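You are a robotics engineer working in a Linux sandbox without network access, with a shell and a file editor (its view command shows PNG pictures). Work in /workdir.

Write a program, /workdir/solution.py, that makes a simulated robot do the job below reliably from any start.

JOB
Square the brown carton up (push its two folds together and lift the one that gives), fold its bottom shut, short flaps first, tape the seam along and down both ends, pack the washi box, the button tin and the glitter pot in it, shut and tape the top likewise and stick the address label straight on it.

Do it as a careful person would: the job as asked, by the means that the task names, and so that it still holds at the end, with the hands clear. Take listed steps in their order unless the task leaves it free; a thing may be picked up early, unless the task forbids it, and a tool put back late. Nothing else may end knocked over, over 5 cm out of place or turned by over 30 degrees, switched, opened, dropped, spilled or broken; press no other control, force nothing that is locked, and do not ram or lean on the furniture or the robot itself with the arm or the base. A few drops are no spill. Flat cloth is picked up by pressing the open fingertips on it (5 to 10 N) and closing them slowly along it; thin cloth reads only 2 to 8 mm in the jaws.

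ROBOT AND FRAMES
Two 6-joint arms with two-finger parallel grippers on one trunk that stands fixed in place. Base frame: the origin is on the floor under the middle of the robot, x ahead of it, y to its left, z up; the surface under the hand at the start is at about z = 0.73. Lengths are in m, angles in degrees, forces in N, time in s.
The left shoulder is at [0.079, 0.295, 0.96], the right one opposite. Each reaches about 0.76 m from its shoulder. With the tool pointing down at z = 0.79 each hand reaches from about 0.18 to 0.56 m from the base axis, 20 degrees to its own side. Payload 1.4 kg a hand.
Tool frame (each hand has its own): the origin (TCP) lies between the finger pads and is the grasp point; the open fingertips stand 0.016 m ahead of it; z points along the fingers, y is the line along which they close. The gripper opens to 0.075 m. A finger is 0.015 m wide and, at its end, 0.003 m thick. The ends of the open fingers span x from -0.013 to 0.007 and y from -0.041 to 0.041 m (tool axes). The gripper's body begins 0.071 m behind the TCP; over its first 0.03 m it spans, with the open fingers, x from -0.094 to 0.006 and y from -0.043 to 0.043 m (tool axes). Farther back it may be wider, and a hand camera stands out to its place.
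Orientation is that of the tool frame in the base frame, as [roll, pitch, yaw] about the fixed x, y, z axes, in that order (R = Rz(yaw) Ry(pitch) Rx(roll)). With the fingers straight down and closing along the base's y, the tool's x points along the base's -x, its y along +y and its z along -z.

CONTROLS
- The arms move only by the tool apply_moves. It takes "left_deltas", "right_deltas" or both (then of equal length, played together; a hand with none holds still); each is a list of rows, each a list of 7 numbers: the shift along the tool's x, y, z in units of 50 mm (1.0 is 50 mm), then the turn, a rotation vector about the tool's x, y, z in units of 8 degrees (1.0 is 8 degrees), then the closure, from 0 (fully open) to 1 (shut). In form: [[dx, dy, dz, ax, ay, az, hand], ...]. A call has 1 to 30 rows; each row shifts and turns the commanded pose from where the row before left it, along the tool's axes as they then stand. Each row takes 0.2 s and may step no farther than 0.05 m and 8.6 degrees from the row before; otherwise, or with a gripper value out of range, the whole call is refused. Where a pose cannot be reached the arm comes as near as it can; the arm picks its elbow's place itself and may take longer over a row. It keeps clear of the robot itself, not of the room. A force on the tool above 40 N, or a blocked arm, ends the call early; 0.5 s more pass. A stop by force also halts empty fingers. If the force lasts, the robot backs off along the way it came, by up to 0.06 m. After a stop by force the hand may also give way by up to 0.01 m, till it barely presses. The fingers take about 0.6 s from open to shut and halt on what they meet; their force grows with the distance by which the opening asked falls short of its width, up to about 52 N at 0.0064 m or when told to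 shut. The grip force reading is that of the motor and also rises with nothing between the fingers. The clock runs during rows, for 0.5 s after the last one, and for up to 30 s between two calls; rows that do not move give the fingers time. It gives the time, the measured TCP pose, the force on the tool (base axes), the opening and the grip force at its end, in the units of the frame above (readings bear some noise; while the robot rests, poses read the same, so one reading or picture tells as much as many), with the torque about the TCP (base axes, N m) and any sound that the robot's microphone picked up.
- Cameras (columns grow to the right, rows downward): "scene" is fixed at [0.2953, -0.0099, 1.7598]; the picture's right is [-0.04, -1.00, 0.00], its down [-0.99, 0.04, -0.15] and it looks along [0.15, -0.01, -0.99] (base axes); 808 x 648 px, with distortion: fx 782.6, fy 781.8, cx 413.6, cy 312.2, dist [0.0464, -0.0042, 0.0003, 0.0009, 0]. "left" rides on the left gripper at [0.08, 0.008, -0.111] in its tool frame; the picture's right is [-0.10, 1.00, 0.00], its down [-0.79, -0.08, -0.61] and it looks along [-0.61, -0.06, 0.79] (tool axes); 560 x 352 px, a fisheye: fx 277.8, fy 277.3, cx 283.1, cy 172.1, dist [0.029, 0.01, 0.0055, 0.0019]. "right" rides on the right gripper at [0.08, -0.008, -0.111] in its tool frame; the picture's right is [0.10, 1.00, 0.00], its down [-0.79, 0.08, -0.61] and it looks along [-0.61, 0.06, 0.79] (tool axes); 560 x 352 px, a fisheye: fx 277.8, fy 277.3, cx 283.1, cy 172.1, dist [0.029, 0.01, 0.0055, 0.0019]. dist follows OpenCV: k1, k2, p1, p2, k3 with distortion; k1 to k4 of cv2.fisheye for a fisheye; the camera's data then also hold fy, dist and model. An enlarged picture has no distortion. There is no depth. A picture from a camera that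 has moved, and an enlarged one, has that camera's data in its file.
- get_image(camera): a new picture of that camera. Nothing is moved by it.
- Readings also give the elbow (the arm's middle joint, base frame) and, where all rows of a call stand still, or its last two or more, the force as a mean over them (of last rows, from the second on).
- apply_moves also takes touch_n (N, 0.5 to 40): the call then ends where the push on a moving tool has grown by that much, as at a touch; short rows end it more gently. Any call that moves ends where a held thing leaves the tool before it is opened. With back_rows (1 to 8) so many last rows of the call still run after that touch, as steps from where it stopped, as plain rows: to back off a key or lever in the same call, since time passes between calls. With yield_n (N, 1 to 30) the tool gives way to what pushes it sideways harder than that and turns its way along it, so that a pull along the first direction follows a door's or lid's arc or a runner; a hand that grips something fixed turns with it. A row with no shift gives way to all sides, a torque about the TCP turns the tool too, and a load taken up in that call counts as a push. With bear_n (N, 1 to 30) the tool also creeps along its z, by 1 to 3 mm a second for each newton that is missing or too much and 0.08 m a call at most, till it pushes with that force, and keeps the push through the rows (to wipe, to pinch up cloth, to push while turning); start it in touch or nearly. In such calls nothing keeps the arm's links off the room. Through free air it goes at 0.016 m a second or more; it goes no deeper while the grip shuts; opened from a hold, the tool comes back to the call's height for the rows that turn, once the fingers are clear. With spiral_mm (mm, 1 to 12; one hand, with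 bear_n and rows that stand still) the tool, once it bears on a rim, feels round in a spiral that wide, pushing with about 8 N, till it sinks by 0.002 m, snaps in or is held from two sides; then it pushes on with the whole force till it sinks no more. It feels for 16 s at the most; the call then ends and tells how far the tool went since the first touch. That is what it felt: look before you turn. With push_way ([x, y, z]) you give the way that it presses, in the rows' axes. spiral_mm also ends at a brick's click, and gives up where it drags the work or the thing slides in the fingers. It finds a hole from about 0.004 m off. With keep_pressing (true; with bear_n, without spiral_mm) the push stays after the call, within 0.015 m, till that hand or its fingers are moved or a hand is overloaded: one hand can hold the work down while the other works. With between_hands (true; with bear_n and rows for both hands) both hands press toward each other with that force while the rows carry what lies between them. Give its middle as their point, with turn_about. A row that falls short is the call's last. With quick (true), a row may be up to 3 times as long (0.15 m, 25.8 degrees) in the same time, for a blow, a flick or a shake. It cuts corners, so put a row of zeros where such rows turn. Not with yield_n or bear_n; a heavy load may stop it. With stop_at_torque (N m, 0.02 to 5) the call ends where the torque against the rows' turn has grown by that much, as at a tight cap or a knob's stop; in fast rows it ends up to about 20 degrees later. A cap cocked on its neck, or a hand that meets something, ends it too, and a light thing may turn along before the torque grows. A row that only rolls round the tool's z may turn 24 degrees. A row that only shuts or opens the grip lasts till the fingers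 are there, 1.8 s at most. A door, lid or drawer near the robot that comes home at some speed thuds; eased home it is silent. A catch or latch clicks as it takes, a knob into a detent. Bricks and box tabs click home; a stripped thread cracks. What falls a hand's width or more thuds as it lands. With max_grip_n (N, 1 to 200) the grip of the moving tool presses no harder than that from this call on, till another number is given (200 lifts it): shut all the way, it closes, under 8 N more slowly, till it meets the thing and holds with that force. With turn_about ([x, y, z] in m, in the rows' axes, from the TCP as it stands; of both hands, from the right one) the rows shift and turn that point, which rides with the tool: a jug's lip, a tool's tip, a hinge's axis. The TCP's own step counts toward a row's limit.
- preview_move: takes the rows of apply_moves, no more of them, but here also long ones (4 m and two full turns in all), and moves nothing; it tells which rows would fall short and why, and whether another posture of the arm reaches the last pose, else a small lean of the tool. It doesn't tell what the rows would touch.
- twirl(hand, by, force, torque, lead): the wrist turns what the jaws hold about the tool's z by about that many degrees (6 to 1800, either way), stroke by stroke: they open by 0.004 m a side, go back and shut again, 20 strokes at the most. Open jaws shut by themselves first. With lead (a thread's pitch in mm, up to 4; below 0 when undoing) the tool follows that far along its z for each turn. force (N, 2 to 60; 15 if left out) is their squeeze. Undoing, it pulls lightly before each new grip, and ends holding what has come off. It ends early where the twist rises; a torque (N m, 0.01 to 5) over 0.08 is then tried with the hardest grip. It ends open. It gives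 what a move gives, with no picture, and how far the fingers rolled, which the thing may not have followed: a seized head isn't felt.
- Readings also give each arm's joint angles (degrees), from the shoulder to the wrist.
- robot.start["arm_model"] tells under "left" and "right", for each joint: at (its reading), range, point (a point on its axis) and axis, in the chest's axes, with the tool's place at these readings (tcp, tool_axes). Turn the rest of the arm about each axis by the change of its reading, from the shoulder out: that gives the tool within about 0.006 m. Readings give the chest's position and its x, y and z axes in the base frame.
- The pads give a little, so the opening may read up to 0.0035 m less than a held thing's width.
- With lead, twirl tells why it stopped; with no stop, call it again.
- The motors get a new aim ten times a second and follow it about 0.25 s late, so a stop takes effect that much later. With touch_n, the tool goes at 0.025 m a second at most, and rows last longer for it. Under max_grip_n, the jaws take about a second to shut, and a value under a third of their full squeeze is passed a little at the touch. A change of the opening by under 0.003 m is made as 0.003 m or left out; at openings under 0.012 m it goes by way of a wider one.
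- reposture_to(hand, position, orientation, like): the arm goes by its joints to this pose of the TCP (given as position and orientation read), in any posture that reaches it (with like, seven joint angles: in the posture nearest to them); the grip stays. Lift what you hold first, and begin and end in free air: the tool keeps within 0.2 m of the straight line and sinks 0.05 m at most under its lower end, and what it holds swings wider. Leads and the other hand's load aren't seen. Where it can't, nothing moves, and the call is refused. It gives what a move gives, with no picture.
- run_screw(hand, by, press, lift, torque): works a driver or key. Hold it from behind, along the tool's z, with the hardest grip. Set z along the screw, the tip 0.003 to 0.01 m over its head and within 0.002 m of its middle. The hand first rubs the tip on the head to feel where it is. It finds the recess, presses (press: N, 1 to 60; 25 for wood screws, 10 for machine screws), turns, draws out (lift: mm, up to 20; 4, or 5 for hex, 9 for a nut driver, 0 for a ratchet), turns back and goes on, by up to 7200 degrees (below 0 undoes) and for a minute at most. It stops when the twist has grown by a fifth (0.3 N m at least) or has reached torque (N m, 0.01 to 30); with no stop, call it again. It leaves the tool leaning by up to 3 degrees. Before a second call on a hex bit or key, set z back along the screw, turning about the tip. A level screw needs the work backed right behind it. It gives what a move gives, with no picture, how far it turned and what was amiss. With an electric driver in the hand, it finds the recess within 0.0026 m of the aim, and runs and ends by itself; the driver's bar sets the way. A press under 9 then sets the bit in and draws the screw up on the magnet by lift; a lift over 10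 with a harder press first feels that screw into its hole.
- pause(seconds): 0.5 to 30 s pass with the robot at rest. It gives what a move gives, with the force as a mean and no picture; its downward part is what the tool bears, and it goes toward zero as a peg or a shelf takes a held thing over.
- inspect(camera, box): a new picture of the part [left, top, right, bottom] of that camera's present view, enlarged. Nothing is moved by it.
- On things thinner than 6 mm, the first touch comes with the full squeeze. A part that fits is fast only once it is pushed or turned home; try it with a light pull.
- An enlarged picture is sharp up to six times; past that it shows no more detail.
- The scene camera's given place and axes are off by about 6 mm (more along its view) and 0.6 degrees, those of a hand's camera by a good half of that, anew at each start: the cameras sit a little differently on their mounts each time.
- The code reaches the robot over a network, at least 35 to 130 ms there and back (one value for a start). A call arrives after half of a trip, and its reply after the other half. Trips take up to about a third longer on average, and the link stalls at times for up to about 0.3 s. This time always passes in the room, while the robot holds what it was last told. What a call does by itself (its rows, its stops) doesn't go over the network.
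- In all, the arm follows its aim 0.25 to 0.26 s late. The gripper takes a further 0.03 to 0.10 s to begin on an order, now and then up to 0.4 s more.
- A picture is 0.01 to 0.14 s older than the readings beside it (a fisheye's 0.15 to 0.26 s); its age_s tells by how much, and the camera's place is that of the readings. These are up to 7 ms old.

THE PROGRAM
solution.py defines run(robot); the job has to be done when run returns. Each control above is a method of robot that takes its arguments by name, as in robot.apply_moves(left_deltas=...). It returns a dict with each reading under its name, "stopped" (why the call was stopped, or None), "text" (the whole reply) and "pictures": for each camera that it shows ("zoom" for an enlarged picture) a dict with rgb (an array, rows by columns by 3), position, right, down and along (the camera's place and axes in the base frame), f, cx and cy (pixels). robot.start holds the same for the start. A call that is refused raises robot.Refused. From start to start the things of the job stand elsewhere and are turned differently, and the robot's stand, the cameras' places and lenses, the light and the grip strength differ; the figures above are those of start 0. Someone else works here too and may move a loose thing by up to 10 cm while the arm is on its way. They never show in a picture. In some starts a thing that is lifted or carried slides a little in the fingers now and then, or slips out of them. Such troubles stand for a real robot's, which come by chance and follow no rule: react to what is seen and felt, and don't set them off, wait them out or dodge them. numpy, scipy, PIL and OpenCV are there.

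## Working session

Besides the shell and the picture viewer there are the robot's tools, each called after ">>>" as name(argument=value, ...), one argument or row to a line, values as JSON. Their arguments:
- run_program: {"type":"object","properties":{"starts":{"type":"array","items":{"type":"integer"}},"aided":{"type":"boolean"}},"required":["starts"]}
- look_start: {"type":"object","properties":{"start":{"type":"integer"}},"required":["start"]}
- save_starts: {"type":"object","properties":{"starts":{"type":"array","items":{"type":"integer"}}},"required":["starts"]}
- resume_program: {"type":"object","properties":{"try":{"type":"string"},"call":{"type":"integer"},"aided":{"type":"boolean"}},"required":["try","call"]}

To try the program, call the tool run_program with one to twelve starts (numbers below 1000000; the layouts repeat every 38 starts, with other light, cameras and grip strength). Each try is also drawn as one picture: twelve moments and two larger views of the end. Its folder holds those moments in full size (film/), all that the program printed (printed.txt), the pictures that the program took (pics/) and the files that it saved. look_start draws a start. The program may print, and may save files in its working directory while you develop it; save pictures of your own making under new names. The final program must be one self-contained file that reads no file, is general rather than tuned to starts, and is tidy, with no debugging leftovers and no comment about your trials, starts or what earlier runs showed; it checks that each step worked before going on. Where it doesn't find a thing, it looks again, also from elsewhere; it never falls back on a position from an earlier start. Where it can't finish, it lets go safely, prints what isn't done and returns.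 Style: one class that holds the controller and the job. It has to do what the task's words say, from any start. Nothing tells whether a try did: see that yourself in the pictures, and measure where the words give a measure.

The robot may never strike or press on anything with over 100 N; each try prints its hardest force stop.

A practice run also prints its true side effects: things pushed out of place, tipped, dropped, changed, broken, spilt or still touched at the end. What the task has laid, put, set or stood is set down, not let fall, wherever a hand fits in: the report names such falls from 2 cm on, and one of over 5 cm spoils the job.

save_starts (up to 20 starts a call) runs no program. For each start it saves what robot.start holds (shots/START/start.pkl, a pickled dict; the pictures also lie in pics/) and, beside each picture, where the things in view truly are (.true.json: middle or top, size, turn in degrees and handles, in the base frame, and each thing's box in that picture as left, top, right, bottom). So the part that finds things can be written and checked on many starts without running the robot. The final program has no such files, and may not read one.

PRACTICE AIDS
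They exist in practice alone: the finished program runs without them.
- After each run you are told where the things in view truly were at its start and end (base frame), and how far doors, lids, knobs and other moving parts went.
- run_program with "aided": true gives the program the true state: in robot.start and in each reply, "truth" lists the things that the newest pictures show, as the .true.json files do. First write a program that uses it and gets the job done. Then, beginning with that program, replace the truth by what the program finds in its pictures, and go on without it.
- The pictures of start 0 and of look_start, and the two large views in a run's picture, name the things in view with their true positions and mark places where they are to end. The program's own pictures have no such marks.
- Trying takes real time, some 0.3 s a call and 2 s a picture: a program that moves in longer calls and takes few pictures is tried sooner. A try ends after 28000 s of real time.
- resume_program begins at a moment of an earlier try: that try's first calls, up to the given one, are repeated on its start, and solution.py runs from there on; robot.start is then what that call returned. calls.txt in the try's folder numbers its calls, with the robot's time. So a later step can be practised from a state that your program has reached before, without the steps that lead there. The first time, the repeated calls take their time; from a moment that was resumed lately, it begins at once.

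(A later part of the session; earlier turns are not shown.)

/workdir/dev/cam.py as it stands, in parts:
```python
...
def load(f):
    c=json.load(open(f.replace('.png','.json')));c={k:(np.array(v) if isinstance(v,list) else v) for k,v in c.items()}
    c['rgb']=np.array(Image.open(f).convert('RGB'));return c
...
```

```bash
cd /workdir; cat src/40_carton.py src/50_tape.py
```

```text
    # The carton

    def plant(self, hand):
        """Lowers the fingertips in small steps till they lag behind their aim."""
        least = np.inf
        for _ in range(12):
            self.shift(**{hand: -0.004 * Z})
            lag = self.lag(hand)[2]
            if lag - least > 0.004:
                return self.tip_of(hand)[2]
            least = min(least, lag + 0.001)
        raise RuntimeError('the fingertips did not meet the table')

    def catch_fold(self, spot, along):
        """Pushes the right fingertips from a spot against the fold. False where they pass over it."""
        axes = self.goal['right'][1]
        self.move(right=[tip(spot - 0.01 * along + 0.012 * Z, axes), tip(spot - 0.01 * along, axes)])
        for _ in range(2):
            self.shift(right=0.005 * along)
            self.trim('right')
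        reach = (self.tip_of('left') - self.tip_of('right')) @ along - 2 * (HALF_LENGTH + HALF_WIDTH) + 0.035
        self.shift(0.005, right=reach * along)
        return self.lag('right') @ along < -0.01

    def raise_fold(self, along):
        """Presses the folds together and lifts the right one. False where the carton stays flat."""
        start = {hand: self.tip_of(hand) * [1, 1, 0] + (self.tip_of(hand) - self.lag(hand)) * Z for hand in HANDS}
        stages = ((2, 12), (3, 20), (8, 20), (14, 14), (22, 9), (32, 6), (45, 4))
        left = [(*tip(start['left'], self.goal['left'][1]), -0.85 * force * along) for _, force in stages]
        right = [(*tip(start['right'] + 0.16 * ((1 - cos(angle)) * along + (sin(angle) - sin(2)) * Z),
                       self.goal['right'][1]), force * along) for angle, force in stages]
        self.move(0.008, 3, left=left, right=right)
        if np.linalg.norm(self.tip_of('left') - self.tip_of('right')) < np.linalg.norm(start['left'] - start['right']) - 0.02:
            return True
        self.move(0.012, left=(*left[0][:2], 0 * Z), right=[(*pose[:2], 0 * Z) for pose in right[::-2]])
        return False

    def slide_flat(self, middle, yaw):
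        """Draws the flat carton to the work place under two fingertips. middle is that of its lower long wall."""
        def station(middle, yaw, up):
            return {hand: tip(middle + turn(Z, yaw) @ [-0.03, along, 0] + up * Z, leaning(hand, 12, 18))
                    for hand, along in (('left', 0.04), ('right', -0.19))}

        self.closure.update(left=SHUT, right=SHUT)
        self.swing(**station(middle, yaw, 0.16))
        self.move(**station(middle, yaw, 0.035))
        self.trim(*HANDS)
        self.move(**station(middle, yaw, 0.022))
        for hand in HANDS:
            self.plant(hand)
        depth = {hand: self.tip_of(hand)[2] - self.lag(hand)[2] - TABLE for hand in HANDS}
        self.move(0.012, **{hand: [station(middle + (self.place - middle) * part, yaw * (1 - part), depth[hand])[hand]
                                   for part in (0.33, 0.67, 1)] for hand in HANDS})
        self.shift(0.012, **{hand: -self.lag(hand) * [1, 1, 0] for hand in HANDS})
        self.shift(left=0.12 * Z, right=0.12 * Z)

    def square_up(self, middle, yaw):
        """Opens the flat carton into a tube and bends it past square, so that it springs back to nearly square."""
        along = turn(Z, yaw) @ Y
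        axes = {'left': leaning('left', 32, 8, yaw), 'right': leaning('right', 20, 0, yaw)}
        spot = {'left': middle + 0.126 * along, 'right': middle - 0.287 * along}
        self.closure.update(left=SHUT, right=SHUT)
        self.swing(**{hand: tip(spot[hand] + 0.16 * Z, axes[hand]) for hand in HANDS})
        self.move(**{hand: tip(spot[hand] + 0.028 * Z, axes[hand]) for hand in HANDS})
        self.trim(*HANDS)
        self.shift(left=-0.014 * Z, right=-0.014 * Z)
        self.plant('left')
        spot['right'][2] = self.plant('right') + 0.012
        for _ in range(7):
            if not self.catch_fold(spot['right'], along):
                spot['right'][2] -= 0.002
            elif self.raise_fold(along):
                break
            else:
                spot['right'][2] += 0.0025
        else:
            raise RuntimeError('the carton did not open')

        def wall(angle):
            return 0.16 * (sin(angle) * Z - cos(angle) * along)

        def corner(angle, squeeze, press):
            return (*tip(hinge + wall(angle), leaning('right', np.interp(angle, [45, 85], [20, 32]), 5, yaw)),
                    squeeze * along - press * unit(wall(angle)))

        hinge = self.goal['right'][0] + FINGERTIP * self.goal['right'][1][:, 2] - wall(45)
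        self.move(0.012, right=[corner(58, 4, 0), corner(72, 3, 1), corner(85, 1, 4), corner(95, 0, 5)])
        self.move(left=(self.goal['left'][0] + 0.025 * (along + Z), self.goal['left'][1], 0 * Z))
        self.shift(left=0.09 * along + 0.2 * Z)
        self.move(0.012, right=[corner(angle, 0, 5) for angle in (105, 115, 125, 135)])
        self.wait(15)
        self.move(0.015, right=[corner(angle, 0, 4) for angle in (120, 105, 92)])
        position, axes, _ = corner(88, 0, 0)
        self.move(right=(position + 0.05 * Z, axes, 0 * Z))

    def stand_up(self, crease, yaw):
        """Takes the lying tube by its upper flap, hinged at crease, and rears it onto its far end."""
        def held(crease, pitch, yaw=0):
            axes = axes_from(turn(Z, yaw) @ turn(Y, pitch) @ X, -turn(Z, yaw) @ Y)
            return crease - 0.05 * axes[:, 2], axes

        def reared(angle):
            return self.place - HALF_WIDTH * X + turn(Y, angle) @ [-FLAP - WALL - 0.004, 0, 0.16]

        ahead, axes = turn(Z, yaw) @ X, held(crease, 28, yaw)[1]
        mouth = crease - 0.047 * ahead + 0.01 * Z
        self.closure['right'] = OPEN
        self.swing(right=(mouth - 0.07 * ahead + 0.1 * Z, axes))
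        self.move(right=(mouth - 0.07 * ahead + 0.005 * Z, axes))
        self.trim('right')
        self.move(0.012, right=(mouth, axes))
        self.grip(20, right=SHUT)
        self.move(0.015, right=[held(crease + 0.05 * Z - 0.03 * ahead, 42, yaw)] + [
            held(reared(angle), pitch) for angle, pitch in ((30, 55), (45, 68), (60, 80), (75, 82), (90, 82))])
        held_on = self.now['right_opening'] > 0.0015
        self.grip(right=0.5)
        self.shift(right=-0.065 * self.goal['right'][1][:, 2])
        return held_on

    def clasp(self, axle, yaw, reach, pitch=None):
        """Poses of both hands, facing each other across an axle. With a pitch, the right hand can roll the carton."""
        frame = turn(Z, yaw)
        along = frame @ Y
        axes = {hand: leaning(hand, 40, 12, 0.8 * yaw) if SIDE[hand] * yaw > 0
                else leaning(hand, 40 + 0.15 * abs(yaw), 12 + 0.45 * abs(yaw)) for hand in HANDS}
        if pitch is not None:
            ahead = frame @ turn(Y, pitch) @ X
            axes['right'] = axes_from(cos(40) * along + sin(40) * ahead, along - ahead)
        return {hand: tip(axle + SIDE[hand] * reach * along, axes[hand]) for hand in HANDS}

    def through(self, stations, step=0.02):
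        return self.move(step, **{hand: [station[hand] for station in stations] for hand in HANDS})

    def roll_over(self, axle, yaw, height, heading):
        """Takes the carton between the hands and sets it down a quarter turn on, its near side up."""
        landing, tight = self.place + height * Z, HALF_LENGTH - 0.022
        self.closure.update(left=SHUT, right=0.25)
        self.swing(**self.clasp(axle + 0.12 * Z, yaw, HALF_LENGTH + 0.06, 25))
        self.move(**self.clasp(axle, yaw, HALF_LENGTH + 0.04, 12))
        self.trim(*HANDS)
        self.move(0.012, **self.clasp(axle, yaw, tight, 12))
        top = (axle + landing) / 2 * [1, 1, 0] + (TABLE + 0.165) * Z
        self.through([self.clasp(axle * [1, 1, 0] + (top[2] - 0.02) * Z, yaw, tight, 20),
                      self.clasp(top, (yaw + heading) / 2, tight, 55),
                      self.clasp(landing * [1, 1, 0] + (top[2] - 0.01) * Z, heading, tight, 95),
                      self.clasp(landing, heading, tight, 102)])
        self.move(0.012, **self.clasp(landing, heading, HALF_LENGTH + 0.035, 102))
        self.move(**self.clasp(landing * [1, 1, 0] + 0.97 * Z, heading, HALF_LENGTH + 0.06, 70))

    def slide(self, by, clear=0.065):
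        """Takes the standing carton between the fingertips, draws it to the work place and turns it.

        Returns the angle by which it was turned, which the reach of the arms may keep below the one asked."""
        grip = wrap(self.yaw + np.clip(by, -16, 16), 90) - np.clip(by, -16, 16)
        half = HALF_LENGTH if abs(wrap(grip - self.yaw, 180)) < 45 else HALF_WIDTH
        by = np.clip(grip + by, -48, 48) - grip
        middle = self.rim - 0.028 * Z
        way = (self.place - middle) * [1, 1, 0]
        self.closure.update(left=SHUT, right=SHUT)
        self.swing(**self.clasp(middle + clear * Z, grip, half + 0.035))
        self.move(**self.clasp(middle, grip, half + 0.028))
        self.trim(*HANDS)
        self.move(0.012, **self.clasp(middle, grip, half - 0.01))
        self.through([self.clasp(middle + way * part, grip + by * part, half - 0.01) for part in np.linspace(0.2, 1, 5)]
                     + [self.clasp(middle + way, grip + by, half + 0.025)], 0.012)
        self.move(**self.clasp(middle + way + clear * Z, grip + by, half + 0.03))
        return by

    def at(self, across, along, up):
        """A point given from the middle of the carton's rim."""
        return self.rim + turn(Z, self.yaw) @ [across, along, up]

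    def spread_long_flaps(self):
        """Bends the long flaps a little outward, so that the short ones pass between them."""
        def station(across, up):
            return {'left': tip(self.at(-across, 0.03, up), leaning('left', 38, 0, self.yaw)),
                    'right': tip(self.at(across, 0.03, up), leaning('right', 30, 25, self.yaw))}

        self.closure.update(left=SHUT, right=SHUT)
        self.swing(left=tip(self.at(-0.055, 0.11, 0.12), leaning('left', 38, 0)),
                   right=tip(self.at(0.04, -0.08, 0.12), leaning('right', 30, 25)))
        self.through([station(0.05, 0.11), station(0.05, 0.06)])
        self.through([station(0.112, 0.06), station(0.05, 0.06), station(0.05, 0.11)], 0.012)

    def fold_short_flaps(self):
        def station(angle, radius=0.06):
            return {hand: tip(self.at(0, SIDE[hand] * (0.111 - radius * sin(angle)), radius * cos(angle)),
                              leaning(hand, 28, 15)) for hand in HANDS}

        self.closure.update(left=SHUT, right=SHUT)
        self.swing(**station(-30, 0.11))
        self.move(**station(-35))
        self.trim(*HANDS)
        self.through([station(angle) for angle in range(-20, 131, 15)], 0.012)
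        self.wait(5)
        self.through([station(angle) for angle in (100, 70, 40)] + [station(20, 0.12)])

    def fold_long_flaps(self):
        """The right hand holds the short flaps down till the near flap covers them, then fetches the far one."""
        def near(angle, radius=0.058, force=0, lean=0):
            return (*tip(self.at(radius * sin(angle) - 0.086, 0.07, radius * cos(angle)), leaning('left', 35, lean, self.yaw)),
                    force * turn(Z, self.yaw) @ [cos(angle), 0, -sin(angle)])

        def far(angle, radius=0.06, force=0):
            axes = leaning('right', 35, np.interp(angle, [20, 90], [24, 10]), self.yaw)
            return (*tip(self.at(0.086 - radius * sin(angle), 0.045, radius * cos(angle)), axes),
                    force * turn(Z, self.yaw) @ [-cos(angle), 0, -sin(angle)])

        bar = slanting('right', 48, 10, self.yaw)
        self.swing(left=near(-21, 0.14), right=tip(self.at(0.03, 0.05, 0.12), bar))
        self.trim(*HANDS)
        self.move(0.015, left=near(-28, 0.085), right=tip(self.at(0.03, 0.05, -0.02), bar))
        self.move(0.008, left=[near(-19, 0.061), near(-6, 0.05), near(20, 0.045), near(48, 0.048)])
        self.move(right=tip(self.at(0.04, 0.012, 0.12), bar))
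        self.swing(right=far(0, 0.13))
        self.move(right=[far(-18, 0.12), far(-32, 0.07), far(-10)])
        self.move(0.008, left=[near(55, 0.05, 2), near(65, 0.052, 4), near(78, 0.055, 6), near(92, force=9), near(92, force=9, lean=28)],
                  right=[far(0, force=1), far(2, force=2), far(2, force=1), far(0)])
        self.move(0.012, right=[far(15, force=1), far(35, force=3), far(50, force=4), far(70, force=5), far(92, force=8)])
        self.wait(10)
        self.move(left=near(25, 0.1, lean=15), right=far(20, 0.11))

    # The tape gun

    def take_gun(self, handle, yaw, hold):
        """Lifts the gun by its handle. hold gives the tool's axes in those of the gun."""
        position, axes = handle + turn(Z, yaw) @ GUN_GRIP, turn(Z, yaw) @ hold
        self.closure['right'] = OPEN
        self.swing(right=(position + 0.13 * Z, axes))
        self.move(right=(position + 0.055 * Z, axes))
        self.trim('right')
        self.move(0.015, right=(position, axes))
        self.grip(right=SHUT)
        self.load['right'] = hold.T @ (GUN_MIDDLE - GUN_GRIP), GUN_WEIGHT * Z
        self.move(0.015, right=(position + 0.075 * Z, axes))

    def lay_gun(self, handle, yaw, hold):
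        position, axes = handle + turn(Z, yaw) @ GUN_GRIP, turn(Z, yaw) @ hold
        self.pivot['right'] = FINGERTIP * Z
        self.swing(right=(position + 0.075 * Z, axes))
        self.move(0.015, right=(position + 0.035 * Z, axes))
        self.trim('right')
        self.move(0.008, right=(position + 0.005 * Z, axes))
        self.load['right'] = 0 * Z, 0 * Z
        self.move(0.004, 2, right=(position, axes))
        self.grip(right=OPEN)
        self.shift(right=0.12 * Z)

    def roller_at(self, along, up, pitch, across=0):
        """The tool pose that puts the middle of the gun's roller at a point by the seam. At pitch 0 the gun hangs down."""
        seam = turn(Z, self.yaw) @ Y
        nose, side = -cos(pitch) * Z - sin(pitch) * seam, sin(pitch) * Z - cos(pitch) * seam
        gun = np.column_stack([nose, side, np.cross(nose, side)])
        return self.at(across, along, up) + gun @ (GUN_GRIP - ROLLER), gun @ TAPING_HOLD

    def hold_down(self):
        """Presses both long flaps shut under the open left fingers."""
        axes = slanting('left', 48, -1, self.yaw) @ turn(Z, 180)
        self.closure['left'] = OPEN
        self.swing(left=tip(self.at(0, 0.07, 0.1), axes))
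        self.move(left=tip(self.at(0, 0.07, 0.06), axes))
        self.trim('left')
        self.move(0.008, left=[tip(self.at(0, 0.07, 0.03), axes), (*tip(self.at(0, 0.07, 0), axes), -20 * Z)])

    def tape_half(self):
        """Rolls tape up the right end of the carton and along the seam past the middle, then tears it off."""
        def roller(along, up, inward=0, down=0):
            return (*self.roller_at(along, up, -20, across), inward * turn(Z, self.yaw) @ Y - down * Z)

        wall, top, across = -HALF_LENGTH - ROLLER_RADIUS, ROLLER_RADIUS, -0.008
        self.hold_down()
        self.take_gun(*GUN_REST, TAPING_HOLD)
        self.shift(right=0.1 * Z)
        self.pivot['right'] = TAPING_HOLD.T @ (ROLLER - GUN_GRIP)
        self.swing(right=roller(wall - 0.07, 0.05))
        self.move(right=[roller(wall - 0.04, 0.02), roller(wall - 0.035, -0.062)])
        self.trim('right')
        self.move(0.008, right=roller(wall, -0.062, 12))
        self.move(0.005, right=[roller(wall, -0.02, 12), roller(wall, 0.008, 10)])
        self.move(0.005, right=[roller(wall + 0.015, top, 6, 12), roller(wall + 0.02, top, 0, 15)])
        self.move(0.006, right=roller(0.025, top, 2, 15))
        self.move(0.015, right=[roller(0.02, 0.04), roller(-0.02, 0.12)])
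        self.move(right=roller(wall - 0.07, 0.1))
        self.move(left=(self.goal['left'][0] + 0.1 * Z, self.goal['left'][1], 0 * Z))
        self.lay_gun(*GUN_REST, TAPING_HOLD)
```

```bash
cd /workdir; cat dev/wrap.py dev/mk2.sh dev/lg dev/mont.py dev/cam.py; cat tmp/main.py; ls runs/067 runs/067/*
```

```text
# ---------------------------------------------------------------- dev
import pickle, glob, copy
np.set_printoptions(precision=3,suppress=True,linewidth=220)
class Proxy:
    def __init__(s,robot,dev): s._r=robot;s._d=dev;s.start=robot.start;s.Refused=robot.Refused
    def __getattr__(s,k):
        f=getattr(s._r,k)
        def call(**kw):
            r=f(**kw);s._d.n+=1;s._d.after(k,kw,r);s._d.save();return r
        return call
SKIP={'robot','now','f','sf','n','start'}
class Dev(Packer):
    aided=True
    def __init__(s,robot,run=None,call=0,old=False):
        s.n=call;s.f=open('log.txt','w');s.sf=open('state.pkl','wb');s.truth={};s.watch=True
        for t in robot.start.get('truth',[]): s.truth[t['name']]=t
        Packer.__init__(s,Proxy(robot,s))
        if run:
            f=open(glob.glob(f'/workdir/runs/{run:03d}_*/state.pkl')[0],'rb');now=s.truth
            if old:
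                st=pickle.load(f)[call];s.aim=st['cmd'];s.closure=st['g'];s.sag=st['bias'];s.goal=dict(s.aim);s.truth={t['name']:t for t in st['truth']}
            else:
                try:
                    while True:
                        n,d,r=pickle.load(f)
                        if n==call: s.__dict__.update(d);st=r
                except EOFError: pass
            s.truth.update(now if type(robot).__name__!='Fake' else {})
            if type(robot).__name__=='Fake': robot.set(s.aim);s.now=dict(robot.r)
    def save(s):
        pickle.dump((s.n,{k:v for k,v in s.__dict__.items() if k not in SKIP and not k.startswith('_')},{k:v for k,v in s.now.items() if k not in('pictures','text','truth','arm_model')}),s.sf);s.sf.flush()
    def log(s,*a): print(*a,file=s.f,flush=True)
    def after(s,name,kw,r):
        for t in r.get('truth',[]): s.truth[t['name']]=t
        if name!='apply_moves': return s.log(f'{s.n:3d} {name}',*[v for v in kw.values()])
        import sys
        f=sys._getframe(2)
        while f.f_code.co_name in('play','move','swing','shift','grip','trim'): last=f.f_code.co_name;f=f.f_back
        s.now=r
        for h in HANDS:
            if h+'_deltas' not in kw: continue
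            p,R=s.pose(h);t=p+R@s.pivot[h];a=s.goal[h]
            s.log(f"{s.n:3d} {r['clock']:.0f} {f.f_code.co_name[:9]}:{last[:2]} {h[0]}",np.round(t*1000).astype(int),'e',np.round((t-a[0]-a[1]@s.pivot[h])*1000).astype(int),np.round(turn_vector(R@a[1].T)).astype(int),'F',np.round(r[h+'_contact_force']).astype(int),'o',round(r[h+'_opening']*1000),'m',round(margin(h,*s.aim[h])),r['stopped'] or '',*[f'{k[:70]}:{str(v)[:90]}' for k,v in r.items() if k not in('stopped','text','clock','truth','pictures','arm_model') and not k.startswith(('left_','right_','chest')) and 'allow' not in k and 'so far' not in k])
        if s.watch and 'truth' in r: s.angles()
    def angles(s):
        T=s.truth;n=lambda k:round(T.get('brown carton '+k,{}).get('now',-999));t=T.get('brown carton',{})
        line=' '.join(map(str,['      wall',n('left wall'),'B',[n(k+' bottom flap') for k in('left','right','front','back')],'T',[n(k+' top flap') for k in('left','right','front','back')],T.get('brown carton inside',{}).get('top'),t.get('yaw'),t.get('tilt')])).replace(', ',',')
        if line!=getattr(s,'_line',''): s.log(line);s._line=line
    def pic(s,cam='scene'): return s.robot.get_image(camera=cam)['pictures'][cam]
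    def zoom_at(s,p,size,start=22):
        c=pickle.load(open(f'/workdir/shots/{start}/start.pkl','rb'))['pictures']['scene'];d=np.array(p)-c['position'];z=d@c['along'];u=c['cx']+c['f']*(d@c['right'])/z;v=c['cy']+c['f']*(d@c['down'])/z;w=c['f']*size/z/2
        return s.robot.inspect(camera='scene',box=[int(v) for v in(max(0,u-w),max(0,v-w*.8),min(808,u+w),min(648,v+w*.8))])
    def true_box(s):
        T=s.truth;t=T['brown carton inside'];return np.array([*t['top'][:2],TABLE]),wrap(t['yaw']+90,180)
    def park(s):
        s.swing(left=tip([0.33,0.33,1.0],leaning('left',10,20)),right=tip([0.33,-0.5,1.0],leaning('right',10,20)))
    def tube(s,park=True):
        if park: s.park()
        s.pic()
        if type(s.robot._r).__name__=='Fake': return s.place+0.08*Z,0
        T=s.truth;l,r=[np.array(T[f'brown carton {k} wall']['centre']) for k in('left','right')]
        if l[1]<r[1]: l,r=r,l
        s.log('      tube',(l+r)/2,T['brown carton left wall']['axis'],T['brown carton'],l,r)
        return (l+r)/2,wrap(T['brown carton']['yaw']+90,180)
    def find_rim(s,z,park=True):
        if park: s.park()
        s.pic()
        if type(s.robot._r).__name__=='Fake': s.rim,s.yaw=s.place*[1,1,0]+z*Z,getattr(s,'fake_yaw',15);return
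        t=s.truth['brown carton inside'];s.rim=np.array([*t['top'][:2],z]);s.yaw=wrap(t['yaw']+90,180)
    def flat(s):
        s.park();s.pic();t=s.truth['brown carton'];s.log('      flat',t['centre'],t['yaw']);return np.array([*t['centre'][:2],TABLE]),t['yaw']+90
    def gun(s):
        t=s.truth.get('red tape gun',{'handles':[[0.456,-0.455,0.759]],'yaw':-21});s.log('      gun',t);return np.array(t['handles'][0]),t['yaw']
    def crease(s):
        s.park();s.pic()
        if type(s.robot._r).__name__=='Fake': return s.place+[-0.048,-0.05,0.155],0
        t=s.truth['brown carton back wall'];yaw=s.truth['brown carton']['yaw']+90
        return np.array(t['centre'])-0.048*turn(Z,yaw)@X,yaw
    def gun_log(s):
        t=s.truth.get('red tape gun')
        if not t or 'handles' not in t: return s.log('      no gun')
        c,yaw=s.true_box();C=turn(Z,yaw)
        h=np.array(t['handles'][0]);d=unit(np.array(t['centre'])-h)
        w=s.pose('right')[1]@TAPING_HOLD.T@Z;w=unit(w-d*(w@d));u=turn(w,-10.8)@d;v=np.cross(w,u)
        r=h+0.231*u-0.034*v;o=C.T@(r-c*[1,1,0]-s.rim*Z)
        s.log('      roller true',np.round(o*1000).astype(int),'read',np.round(C.T@(s.tip_of('right')-c*[1,1,0]-s.rim*Z)*1000).astype(int),'phi',round(np.degrees(np.arctan2(-u@C@Y,-u[2]))),'side',round(np.degrees(np.arcsin(u@C@X)),1),'M',s.now['right_moment'])
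        return o
#!/bin/bash
cd /workdir; cat src/[1-8]*.py dev/wrap.py - > solution.py; python3 dev/dry2.py
#!/bin/bash
cd /workdir; d=$(ls -d runs/* | sort -V | tail -1); [ -n "$3" ] && d=$(ls -d runs/$3_*); echo $d; f=$(find $d -name log.txt); sed 's/\[ */[/g; s/  */ /g; s/-999/?/g' $f | cut -c1-${2:-200} | tail -${1:-60}
import sys,glob,os
from PIL import Image, ImageDraw
# usage: mont.py run pattern [cols] [width]
def last(): return sorted(glob.glob('/workdir/runs/*'),key=lambda p:int(os.path.basename(p).split('_')[0]))[-1]
run=sys.argv[1]
run=last() if run=='L' else glob.glob(f'/workdir/runs/{int(run):03d}_*')[0]
fs=[]
for p in sys.argv[2].split(','): fs+=sorted(glob.glob(f'{run}/{p}'))
cols=int(sys.argv[3]) if len(sys.argv)>3 else 2
w=int(sys.argv[4]) if len(sys.argv)>4 else 700
if len(sys.argv)>5: fs=eval('fs['+sys.argv[5]+']')
ims=[Image.open(f).convert('RGB') for f in fs]
ims=[i.resize((w,int(i.height*w/i.width)),Image.LANCZOS) for i in ims]
rows=[ims[i:i+cols] for i in range(0,len(ims),cols)]
H=sum(max(i.height for i in r) for r in rows)
W=Image.new('RGB',(w*cols,H));y=0;k=0
for r in rows:
    for j,i in enumerate(r):
        W.paste(i,(j*w,y));ImageDraw.Draw(W).text((j*w+3,y+3),os.path.basename(fs[k]),fill=(255,255,0));k+=1
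    y+=max(i.height for i in r)
W.save('/workdir/tmp/m.png');print(run,len(fs),W.size)
import json,numpy as np,cv2
from PIL import Image
def load(f):
    c=json.load(open(f.replace('.png','.json')));c={k:(np.array(v) if isinstance(v,list) else v) for k,v in c.items()}
    c['rgb']=np.array(Image.open(f).convert('RGB'));return c
def project(c,P):
    d=np.asarray(P,float)-c['position'];x,y,z=d@c['right'],d@c['down'],d@c['along']
    k=c.get('dist')
    if c.get('model')=='fisheye':
        r=np.hypot(x,y)+1e-12;t=np.arctan2(r,z);s=t*(1+k[0]*t**2+k[1]*t**4+k[2]*t**6+k[3]*t**8)/r;a,b=x*s,y*s
    else:
        a,b=x/z,y/z
        if k is not None:
            r=a*a+b*b;s=1+k[0]*r+k[1]*r*r+k[4]*r**3
            a,b=a*s+2*k[2]*a*b+k[3]*(r+2*a*a),b*s+k[2]*(r+2*b*b)+2*k[3]*a*b
    return np.stack([c['cx']+c['f']*a,c['cy']+c.get('fy',c['f'])*b],-1)
def ortho(c,o,u,v,ur,vr,res):
    U,V=np.meshgrid(np.arange(ur[0],ur[1],res),np.arange(vr[1],vr[0],-res))
    m=project(c,np.array(o)+U[...,None]*np.array(u)+V[...,None]*np.array(v)).astype(np.float32)
    return cv2.remap(c['rgb'],m[...,0],m[...,1],cv2.INTER_LINEAR)
def grid(im,ur,vr,res,g=0.02):
    im=im.copy()
    for u in np.arange(np.ceil(ur[0]/g)*g,ur[1],g):
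        x=int(round((u-ur[0])/res));im[:,x]=im[:,x]//2+[0,120,120];cv2.putText(im,f'{u*1000:.0f}',(x+1,10),0,0.35,(0,0,255))
    for v in np.arange(np.ceil(vr[0]/g)*g+1e-6,vr[1],g):
        y=min(im.shape[0]-1,int(round((vr[1]-v)/res)));im[y]=im[y]//2+[0,120,120];cv2.putText(im,f'{v*1000:.0f}',(0,y-1),0,0.35,(0,0,255))
    return im
def run(robot):
    b=Dev(robot,66,191)
    b.roll_over(b.rim-0.053*Z,b.yaw,0.083,0)
    axle,yaw=b.tube()
    b.roll_over(axle*[1,1,0]+(TABLE+0.083)*Z,yaw,0.052,0)
    b.find_rim(0.831)
    b.swing(right=(np.array([0.42,-0.47,0.85]),slanting('right',45,10,0)));b.pic('right')
    b.swing(left=(np.array([0.36,0.17,0.88]),leaning('left',10,10,-90)));b.pic('left')ls: cannot access 'runs/067': No such file or directory
ls: cannot access 'runs/067/*': No such file or directory
```

```bash
cd /workdir; ls -d runs/06*; d=$(ls -d runs/067*); ls $d $d/*; dev/lg 70 220 067; cat dev/dry2.py
```

```text
runs/060_start22
runs/061_start22
runs/062_start22
runs/063_start22
runs/064_start22
runs/065_start22
runs/066_start22
runs/067_start22
runs/067_start22/calls.txt
runs/067_start22/film.png
runs/067_start22/log.txt
runs/067_start22/printed.txt
runs/067_start22/solution.py
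runs/067_start22/state.pkl

runs/067_start22:
calls.txt
film
film.png
log.txt
pics
printed.txt
solution.py
state.pkl

runs/067_start22/film:
00_219s.png
01_232s.png
02_261s.png
03_276s.png
04_290s.png
05_309s.png
06_344s.png
07_363s.png
08_383s.png
09_404s.png
10_428s.png
11_435s.png

runs/067_start22/pics:
233_zoom.json
233_zoom.png
243_scene.json
243_scene.png
252_scene.json
252_scene.png
254_right.json
254_right.png
256_left.json
256_left.png
runs/067_start22
192 394 roll_over:sw l [405 26 975] e [-5 5 -3] [1 0 -1] F [-3 2 0] o 0 m 56 
192 394 roll_over:sw r [494 -318 972] e [1 -3 -6] [-2 -1 1] F [-5 3 1] o 56 m 14 
 wall 90 B [90,90,90,90] T [0,0,1,-1] [0.452,-0.147,0.901] 104.0 90
193 396 roll_over:mo l [406 4 857] e [-9 2 -1] [0 1 -1] F [0 0 2] o 0 m 61 
193 396 roll_over:mo r [489 -296 855] e [0 -1 -3] [-1 1 0] F [0 0 1] o 56 m 6 
194 397 roll_over:tr l [415 1 858] e [0 -1 0] [0 -1 0] F [-4 3 0] o 0 m 62 
194 397 roll_over:tr r [490 -296 853] e [1 0 -5] [0 -1 0] F [3 -3 -4] o 56 m 5 
195 399 roll_over:mo l [426 -35 841] e [-4 23 -17] [6 2 1] F [-7 17 4] o 0 m 62 
195 399 roll_over:mo r [484 -247 855] e [10 -11 -3] [-1 -2 -3] F [5 -13 -1] o 56 m 8 
 wall 90 B [90,90,90,90] T [0,0,1,-1] [0.457,-0.137,0.902] 107.0 90
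196 403 through:mo l [442 -31 797] e [2 28 -16] [7 1 3] F [0 10 6] o 0 m 63 
196 403 through:mo r [444 -250 812] e [4 -9 -1] [-1 -3 1] F [-3 -12 6] o 56 m 20 
 wall 90 B [90,90,90,90] T [0,0,1,0] [0.457,-0.137,0.902] 91.0 90
197 404 roll_over:mo l [446 0 810] e [6 1 -3] [1 0 2] F [5 -2 -1] o 0 m 60 
197 404 roll_over:mo r [447 -298 813] e [7 0 0] [1 -2 -1] F [-4 4 2] o 56 m 9 
 wall 90 B [90,90,90,90] T [0,0,1,0] [0.457,-0.137,0.902] 90.0 90
198 406 roll_over:mo l [453 19 968] e [13 -4 -2] [0 -2 1] F [0 -2 -2] o 0 m 48 
198 406 roll_over:mo r [441 -324 965] e [1 -1 -5] [0 0 0] F [2 -1 -1] o 56 m 9 
199 410 park:sw l [333 328 998] e [3 -2 -2] [-1 -1 0] F [0 -1 -1] o 0 m 22 
199 410 park:sw r [331 -497 996] e [1 3 -4] [1 0 -1] F [2 0 0] o 56 m 11 
200 get_image scene
 tube [0.43 -0.143 0.78 ] [0.0, 0.0, -1.0] {'name': 'brown carton', 'centre': [0.349, -0.143, 0.78], 'size': [0.22, 0.096, 0.004], 'yaw': 90.0, 'tilt': 90, 'foot_top_z': [0.732, 0.828]} [0.43 -0.031 0.78 ] [0.431 -0.255 
201 413 roll_over:sw l [425 36 929] e [-5 5 -4] [1 0 -1] F [-5 2 0] o 0 m 56 
201 413 roll_over:sw r [430 -318 925] e [-1 -2 -8] [-1 1 0] F [-1 0 2] o 56 m 15 
 wall 90 B [90,90,90,90] T [0,0,1,0] [0.43,-0.143,0.738] 90.0 90
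202 414 roll_over:mo l [424 13 813] e [-7 3 0] [0 1 -1] F [0 0 2] o 0 m 59 
202 414 roll_over:mo r [430 -295 806] e [0 2 -7] [0 2 0] F [-1 0 2] o 56 m 10 
203 415 roll_over:tr l [431 9 813] e [0 -1 0] [0 0 0] F [-5 2 2] o 0 m 59 
203 415 roll_over:tr r [433 -297 813] e [3 -1 0] [-1 -1 0] F [0 -1 2] o 56 m 10 
204 417 roll_over:mo l [433 -31 799] e [3 21 -14] [5 -1 1] F [-6 16 5] o 0 m 63 
204 417 roll_over:mo r [445 -250 814] e [14 -15 1] [-2 -3 -4] F [0 -12 2] o 56 m 4 
 wall 90 B [90,90,90,90] T [4,0,1,0] [0.439,-0.137,0.738] 93.0 90
205 422 through:mo l [437 -28 762] e [-3 30 -20] [8 2 2] F [0 14 7] o 0 m 63 
205 422 through:mo r [441 -246 806] e [1 -5 24] [3 -1 -1] F [-1 -20 18] o 56 m 24 
 wall 90 B [90,90,90,90] T [2,0,1,0] [0.432,-0.134,0.738] 90.0 90
206 423 roll_over:mo l [442 -2 775] e [2 -1 -7] [1 0 1] F [4 -2 -2] o 0 m 60 
206 423 roll_over:mo r [446 -300 786] e [6 -2 4] [0 -2 -1] F [-5 3 2] o 56 m 13 
 wall 90 B [90,90,90,90] T [1,0,1,0] [0.43,-0.141,0.738] 89.0 90
207 425 roll_over:mo l [450 19 966] e [10 -4 -4] [0 -2 1] F [1 -1 -2] o 0 m 48 
207 425 roll_over:mo r [444 -327 967] e [4 -3 -3] [-1 -1 0] F [0 0 -1] o 56 m 8 
208 428 park:sw l [335 328 1000] e [5 -2 0] [-1 -1 0] F [3 1 1] o 0 m 22 
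208 428 park:sw r [332 -496 997] e [2 4 -3] [2 0 -1] F [2 -2 2] o 56 m 11 
209 get_image scene
210 432 run:sw r [423 -462 833] e [1 -4 -6] [-1 -1 1] F [-3 4 0] o 56 m 5 
211 get_image right
212 435 run:sw l [355 166 864] e [-2 -1 0] [0 1 1] F [-4 1 0] o 0 m 25 
213 get_image left
import sys,pickle,os
import numpy as np
from scipy.spatial.transform import Rotation as Rot
os.chdir('/workdir/tmp');sys.path.insert(0,'/workdir')
import solution as S
C={};exec(open('/workdir/dev/caps.py').read(),C);DEV=[]
i0=S.Dev.__init__
def init(s,*a,**k):
    i0(s,*a,**k);s.n0=s.n;DEV.append(s)
S.Dev.__init__=init
class Fake:
    g={'left':0,'right':0}
    Refused=ValueError
    def __init__(s):
        s.start=pickle.load(open('/workdir/shots/22/start.pkl','rb'));s.r=dict(s.start);s.n=0;s.c={h:(np.array(s.r[h+'_position']),Rot.from_euler('xyz',s.r[h+'_orientation'],degrees=True).as_matrix()) for h in('left','right')}
        import json;s.start['truth']=json.load(open('/workdir/shots/22/pics/000_scene.true.json'))['things']
    def set(s,aim):
        for h,(p,R) in aim.items(): s.c[h]=p,R;s.r[h+'_position']=list(p+[0,0,max(0,0.731-p[2]-0.016*R[2,2])]);s.r[h+'_orientation']=list(Rot.from_matrix(R).as_euler('xyz',degrees=True))
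    def apply_moves(s,**k):
        s.n+=1;n=0;W={h:[s.c[h]] for h in s.c}
        for h in('left','right'):
            p,R=s.c[h];worst=9
            for row in k.get(h+'_deltas',[]):
                assert np.linalg.norm(row[:3])<=1 and np.linalg.norm(row[3:6])*8<=8.6,row
                p=p+R@np.array(row[:3])*0.05;R=R@Rot.from_rotvec(np.array(row[3:6])*8,degrees=True).as_matrix()
                m=S.margin(h,p,R);W[h].append((p,R));s.g[h]=row[6]
                if m<worst: worst=m;w=(p,S.joints(h,p,R))
            if worst<-0.3: print('UNREACHABLE call',s.n,h,round(worst,1),w[0],np.round(w[1][0]),round(w[1][1],3))
            n=max(n,len(k.get(h+'_deltas',[])));s.set({h:(p,R)})
        G=[]
        for i in range(n+1):
            l,r=[W[h][min(i,len(W[h])-1)] for h in('left','right')]
            A=C['arm_pts']('left',*l,s.g['left']);B=C['arm_pts']('right',*r,s.g['right'])
            if DEV and DEV[0].load['right'][1].any() and DEV[0].load['right'][0][0]>0: B=B+C['gun_pts'](*r)
            G.append(C['gap'](A,B))
        if min(G)<0.015: print('close call',s.n+(DEV[0].n0 if DEV else 0),'row',int(np.argmin(G)),'of',n,round(min(G)*1000),'mm')
        s.r['stopped']=None;s.r['clock']+=0.6+0.2*n;return dict(s.r)
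    def get_image(s,camera): return dict(s.r)
    def pause(s,**k): return dict(s.r)
    def inspect(s,**k): return dict(s.r,pictures={'zoom':None})
e0=S.eased
def eased(h,p,R,piv):
    q,Q=e0(h,p,R,piv);k=np.linalg.norm(S.turn_vector(R.T@Q))
    if k>4: print('eased call',f.n+1,h,round(k),np.round(S.joints(h,p,R)[0]),round(S.joints(h,p,R)[1],3))
    return q,Q
S.eased=eased
for k in('catch_fold','raise_fold'):
    if hasattr(S.Packer,k): setattr(S.Packer,k,(lambda g:lambda *a:g(*a) or True)(getattr(S.Packer,k)))
f=Fake();S.run(f);print('dry ok',f.n,'calls',round(f.r['clock']),'s')
```

View /workdir/runs/067_start22/film.png

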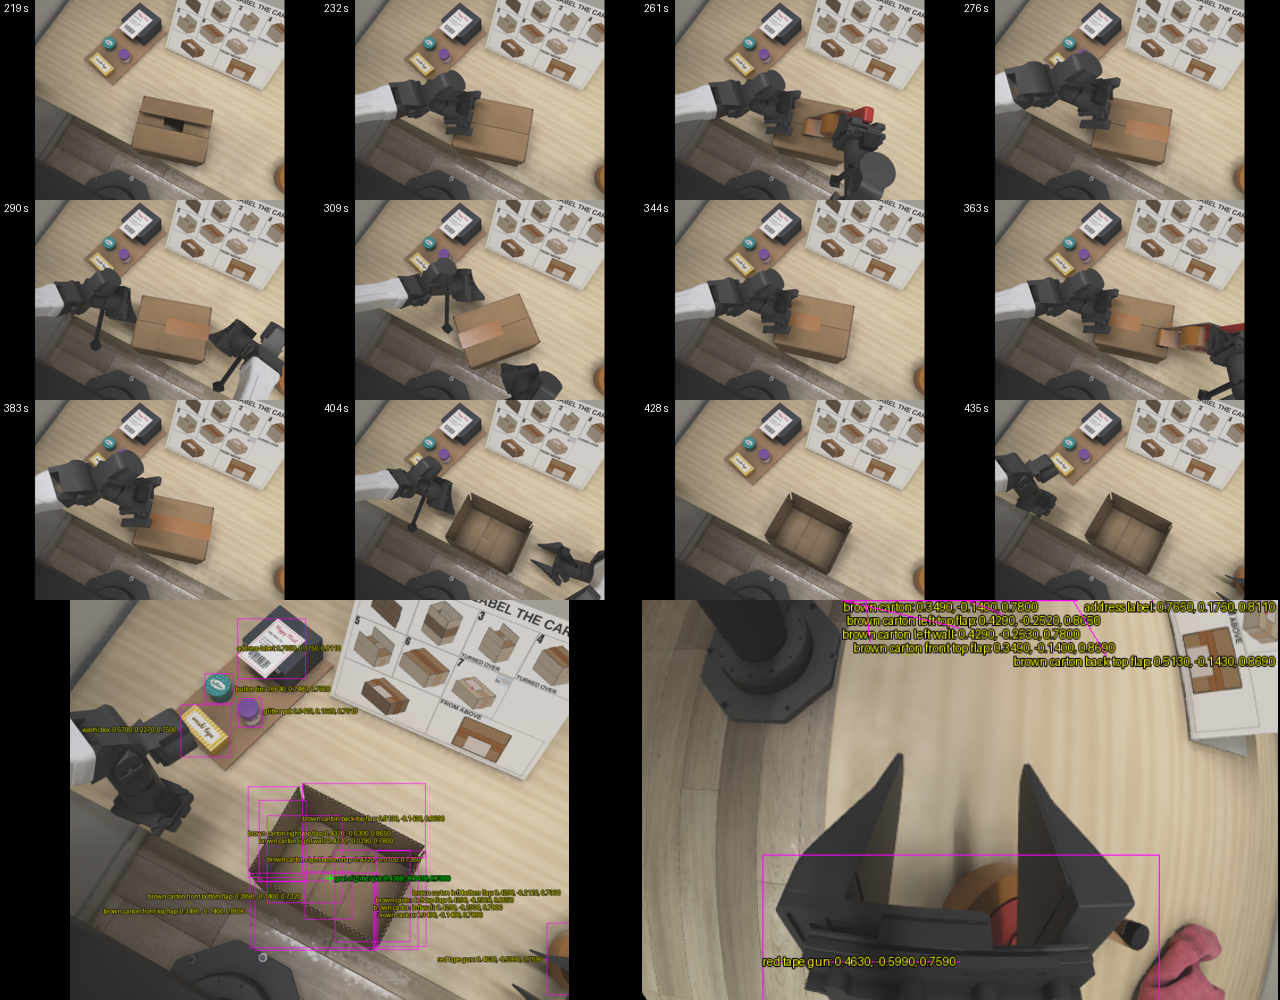

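```bash
cd /workdir; d=runs/067_start22; cat $d/printed.txt | tail -20; tail -30 $d/calls.txt; python3 - <<'E'
import pickle
f=open('/workdir/runs/067_start22/state.pkl','rb')
try:
    while True:
        n,d,r=pickle.load(f)
        if 194<=n<=200:
            print(n,[ (k,v) for k,v in r.items() if not k.startswith(('left_','right_','chest'))])
            for k,t in d['truth'].items():
                if 'carton' in k and ('inside' in k or k=='brown carton' or 'wall' in k): print('   ',t)
except EOFError: pass
E
```

```text
184 381.7 s apply_moves
185 383.1 s apply_moves
186 384.6 s apply_moves
187 385.8 s apply_moves
188 387.2 s apply_moves
189 391.6 s apply_moves
190 391.7 s get_image
191 391.8 s inspect
192 394.5 s apply_moves
193 396.1 s apply_moves
194 396.9 s apply_moves
195 398.7 s apply_moves
196 402.9 s apply_moves
197 404.5 s apply_moves
198 406.3 s apply_moves
199 409.7 s apply_moves
200 409.7 s get_image
201 412.6 s apply_moves
202 414.1 s apply_moves
203 414.9 s apply_moves
204 416.7 s apply_moves
205 421.5 s apply_moves
206 423.2 s apply_moves
207 425.2 s apply_moves
208 428.4 s apply_moves
209 428.5 s get_image
210 431.7 s apply_moves
211 431.7 s get_image
212 434.7 s apply_moves
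213 434.8 s get_image
194 [('stopped', None), ('clock', 396.9), ("left joints allow a turn about the tool's z of", [170.0, -60.0]), ("right joints allow a turn about the tool's z of", [100.0, -140.0])]
    {'name': 'brown carton', 'centre': [0.531, -0.127, 0.859], 'size': [0.22, 0.096, 0.004], 'yaw': 104.0, 'tilt': 90, 'foot_top_z': [0.811, 0.907]}
    {'name': 'brown carton inside', 'top': [0.452, -0.147, 0.901], 'size': [0.208, 0.148], 'yaw': 104.0}
    {'name': 'brown carton left wall', 'centre': [0.48, -0.256, 0.859], 'moves': 'turns', 'axis': [0.0, 0.0, 1.0], 'pivot': [0.402, -0.274, 0.859], 'now': 90.1, 'shut_open': [90.0, 0.0]}
    {'name': 'brown carton back wall', 'centre': [0.373, -0.168, 0.859], 'moves': 'turns', 'axis': [0.0, 0.0, 1.0], 'pivot': [0.347, -0.061, 0.859], 'now': 89.9, 'shut_open': [90.0, 0.0]}
    {'name': 'brown carton right wall', 'centre': [0.424, -0.039, 0.859], 'moves': 'turns', 'axis': [0.0, 0.0, 1.0], 'pivot': [0.502, -0.021, 0.859], 'now': 90.1, 'shut_open': [90.0, 0.0]}
195 [('stopped', None), ('clock', 398.7), ("left joints allow a turn about the tool's z of", [180.0, -60.0]), ("right joints allow a turn about the tool's z of", [60.0, -180.0])]
    {'name': 'brown carton', 'centre': [0.535, -0.114, 0.86], 'size': [0.22, 0.096, 0.004], 'yaw': 107.0, 'tilt': 90, 'foot_top_z': [0.811, 0.908]}
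    {'name': 'brown carton inside', 'top': [0.457, -0.137, 0.902], 'size': [0.208, 0.148], 'yaw': 107.0}
    {'name': 'brown carton left wall', 'centre': [0.489, -0.245, 0.86], 'moves': 'turns', 'axis': [0.0, 0.01, 1.0], 'pivot': [0.412, -0.266, 0.86], 'now': 90.1, 'shut_open': [90.0, 0.0]}
    {'name': 'brown carton back wall', 'centre': [0.379, -0.161, 0.86], 'moves': 'turns', 'axis': [0.0, 0.01, 1.0], 'pivot': [0.349, -0.055, 0.859], 'now': 89.9, 'shut_open': [90.0, 0.0]}
    {'name': 'brown carton right wall', 'centre': [0.425, -0.031, 0.859], 'moves': 'turns', 'axis': [0.0, 0.01, 1.0], 'pivot': [0.502, -0.009, 0.859], 'now': 90.1, 'shut_open': [90.0, 0.0]}
196 [('stopped', None), ('clock', 402.9), ("left joints allow a turn about the tool's z of", [160.0, -70.0]), ("right joints allow a turn about the tool's z of", [50.0, -190.0])]
    {'name': 'brown carton', 'centre': [0.349, -0.14, 0.78], 'size': [0.22, 0.096, 0.004], 'yaw': 91.0, 'tilt': 90, 'foot_top_z': [0.732, 0.828]}
    {'name': 'brown carton inside', 'top': [0.457, -0.137, 0.902], 'size': [0.208, 0.148], 'yaw': 107.0}
    {'name': 'brown carton left wall', 'centre': [0.433, -0.25, 0.78], 'moves': 'turns', 'axis': [0.0, 0.0, -1.0], 'pivot': [0.513, -0.247, 0.78], 'now': 90.1, 'shut_open': [90.0, 0.0]}
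    {'name': 'brown carton back wall', 'centre': [0.513, -0.137, 0.78], 'moves': 'turns', 'axis': [0.0, 0.0, -1.0], 'pivot': [0.509, -0.027, 0.78], 'now': 89.9, 'shut_open': [90.0, 0.0]}
    {'name': 'brown carton right wall', 'centre': [0.429, -0.027, 0.78], 'moves': 'turns', 'axis': [0.0, 0.0, -1.0], 'pivot': [0.349, -0.03, 0.78], 'now': 90.1, 'shut_open': [90.0, 0.0]}
197 [('stopped', None), ('clock', 404.5), ("left joints allow a turn about the tool's z of", [160.0, -80.0]), ("right joints allow a turn about the tool's z of", [50.0, -180.0])]
    {'name': 'brown carton', 'centre': [0.349, -0.143, 0.78], 'size': [0.22, 0.096, 0.004], 'yaw': 90.0, 'tilt': 90, 'foot_top_z': [0.732, 0.828]}
    {'name': 'brown carton inside', 'top': [0.457, -0.137, 0.902], 'size': [0.208, 0.148], 'yaw': 107.0}
    {'name': 'brown carton left wall', 'centre': [0.431, -0.255, 0.78], 'moves': 'turns', 'axis': [0.0, 0.0, -1.0], 'pivot': [0.511, -0.253, 0.78], 'now': 90.1, 'shut_open': [90.0, 0.0]}
    {'name': 'brown carton back wall', 'centre': [0.512, -0.143, 0.78], 'moves': 'turns', 'axis': [0.0, 0.0, -1.0], 'pivot': [0.51, -0.033, 0.78], 'now': 89.9, 'shut_open': [90.0, 0.0]}
    {'name': 'brown carton right wall', 'centre': [0.43, -0.031, 0.78], 'moves': 'turns', 'axis': [0.0, 0.0, -1.0], 'pivot': [0.35, -0.033, 0.78], 'now': 90.1, 'shut_open': [90.0, 0.0]}
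198 [('stopped', None), ('clock', 406.3), ("left joints allow a turn about the tool's z of", [160.0, -80.0]), ("right joints allow a turn about the tool's z of", [70.0, -170.0])]
    {'name': 'brown carton', 'centre': [0.349, -0.143, 0.78], 'size': [0.22, 0.096, 0.004], 'yaw': 90.0, 'tilt': 90, 'foot_top_z': [0.732, 0.828]}
    {'name': 'brown carton inside', 'top': [0.457, -0.137, 0.902], 'size': [0.208, 0.148], 'yaw': 107.0}
    {'name': 'brown carton left wall', 'centre': [0.431, -0.255, 0.78], 'moves': 'turns', 'axis': [0.0, 0.0, -1.0], 'pivot': [0.511, -0.253, 0.78], 'now': 90.1, 'shut_open': [90.0, 0.0]}
    {'name': 'brown carton back wall', 'centre': [0.512, -0.143, 0.78], 'moves': 'turns', 'axis': [0.0, 0.0, -1.0], 'pivot': [0.51, -0.033, 0.78], 'now': 89.9, 'shut_open': [90.0, 0.0]}
    {'name': 'brown carton right wall', 'centre': [0.43, -0.031, 0.78], 'moves': 'turns', 'axis': [0.0, 0.0, -1.0], 'pivot': [0.35, -0.033, 0.78], 'now': 90.1, 'shut_open': [90.0, 0.0]}
199 [('stopped', None), ('clock', 409.7), ("left joints allow a turn about the tool's z of", [110.0, -140.0]), ("right joints allow a turn about the tool's z of", [170.0, -80.0])]
    {'name': 'brown carton', 'centre': [0.349, -0.143, 0.78], 'size': [0.22, 0.096, 0.004], 'yaw': 90.0, 'tilt': 90, 'foot_top_z': [0.732, 0.828]}
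    {'name': 'brown carton inside', 'top': [0.457, -0.137, 0.902], 'size': [0.208, 0.148], 'yaw': 107.0}
    {'name': 'brown carton left wall', 'centre': [0.431, -0.255, 0.78], 'moves': 'turns', 'axis': [0.0, 0.0, -1.0], 'pivot': [0.511, -0.253, 0.78], 'now': 90.1, 'shut_open': [90.0, 0.0]}
    {'name': 'brown carton back wall', 'centre': [0.512, -0.143, 0.78], 'moves': 'turns', 'axis': [0.0, 0.0, -1.0], 'pivot': [0.51, -0.033, 0.78], 'now': 89.9, 'shut_open': [90.0, 0.0]}
    {'name': 'brown carton right wall', 'centre': [0.43, -0.031, 0.78], 'moves': 'turns', 'axis': [0.0, 0.0, -1.0], 'pivot': [0.35, -0.033, 0.78], 'now': 90.1, 'shut_open': [90.0, 0.0]}
200 [('stopped', None), ('clock', 409.7), ("left joints allow a turn about the tool's z of", [110.0, -140.0]), ("right joints allow a turn about the tool's z of", [170.0, -80.0])]
    {'name': 'brown carton', 'centre': [0.349, -0.143, 0.78], 'size': [0.22, 0.096, 0.004], 'yaw': 90.0, 'tilt': 90, 'foot_top_z': [0.732, 0.828]}
    {'name': 'brown carton inside', 'top': [0.43, -0.143, 0.738], 'size': [0.208, 0.148], 'yaw': 90.0}
    {'name': 'brown carton left wall', 'centre': [0.431, -0.255, 0.78], 'moves': 'turns', 'axis': [0.0, 0.0, -1.0], 'pivot': [0.511, -0.253, 0.78], 'now': 90.1, 'shut_open': [90.0, 0.0]}
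    {'name': 'brown carton back wall', 'centre': [0.512, -0.143, 0.78], 'moves': 'turns', 'axis': [0.0, 0.0, -1.0], 'pivot': [0.51, -0.033, 0.78], 'now': 89.9, 'shut_open': [90.0, 0.0]}
    {'name': 'brown carton right wall', 'centre': [0.43, -0.031, 0.78], 'moves': 'turns', 'axis': [0.0, 0.0, -1.0], 'pivot': [0.35, -0.033, 0.78], 'now': 90.1, 'shut_open': [90.0, 0.0]}
```

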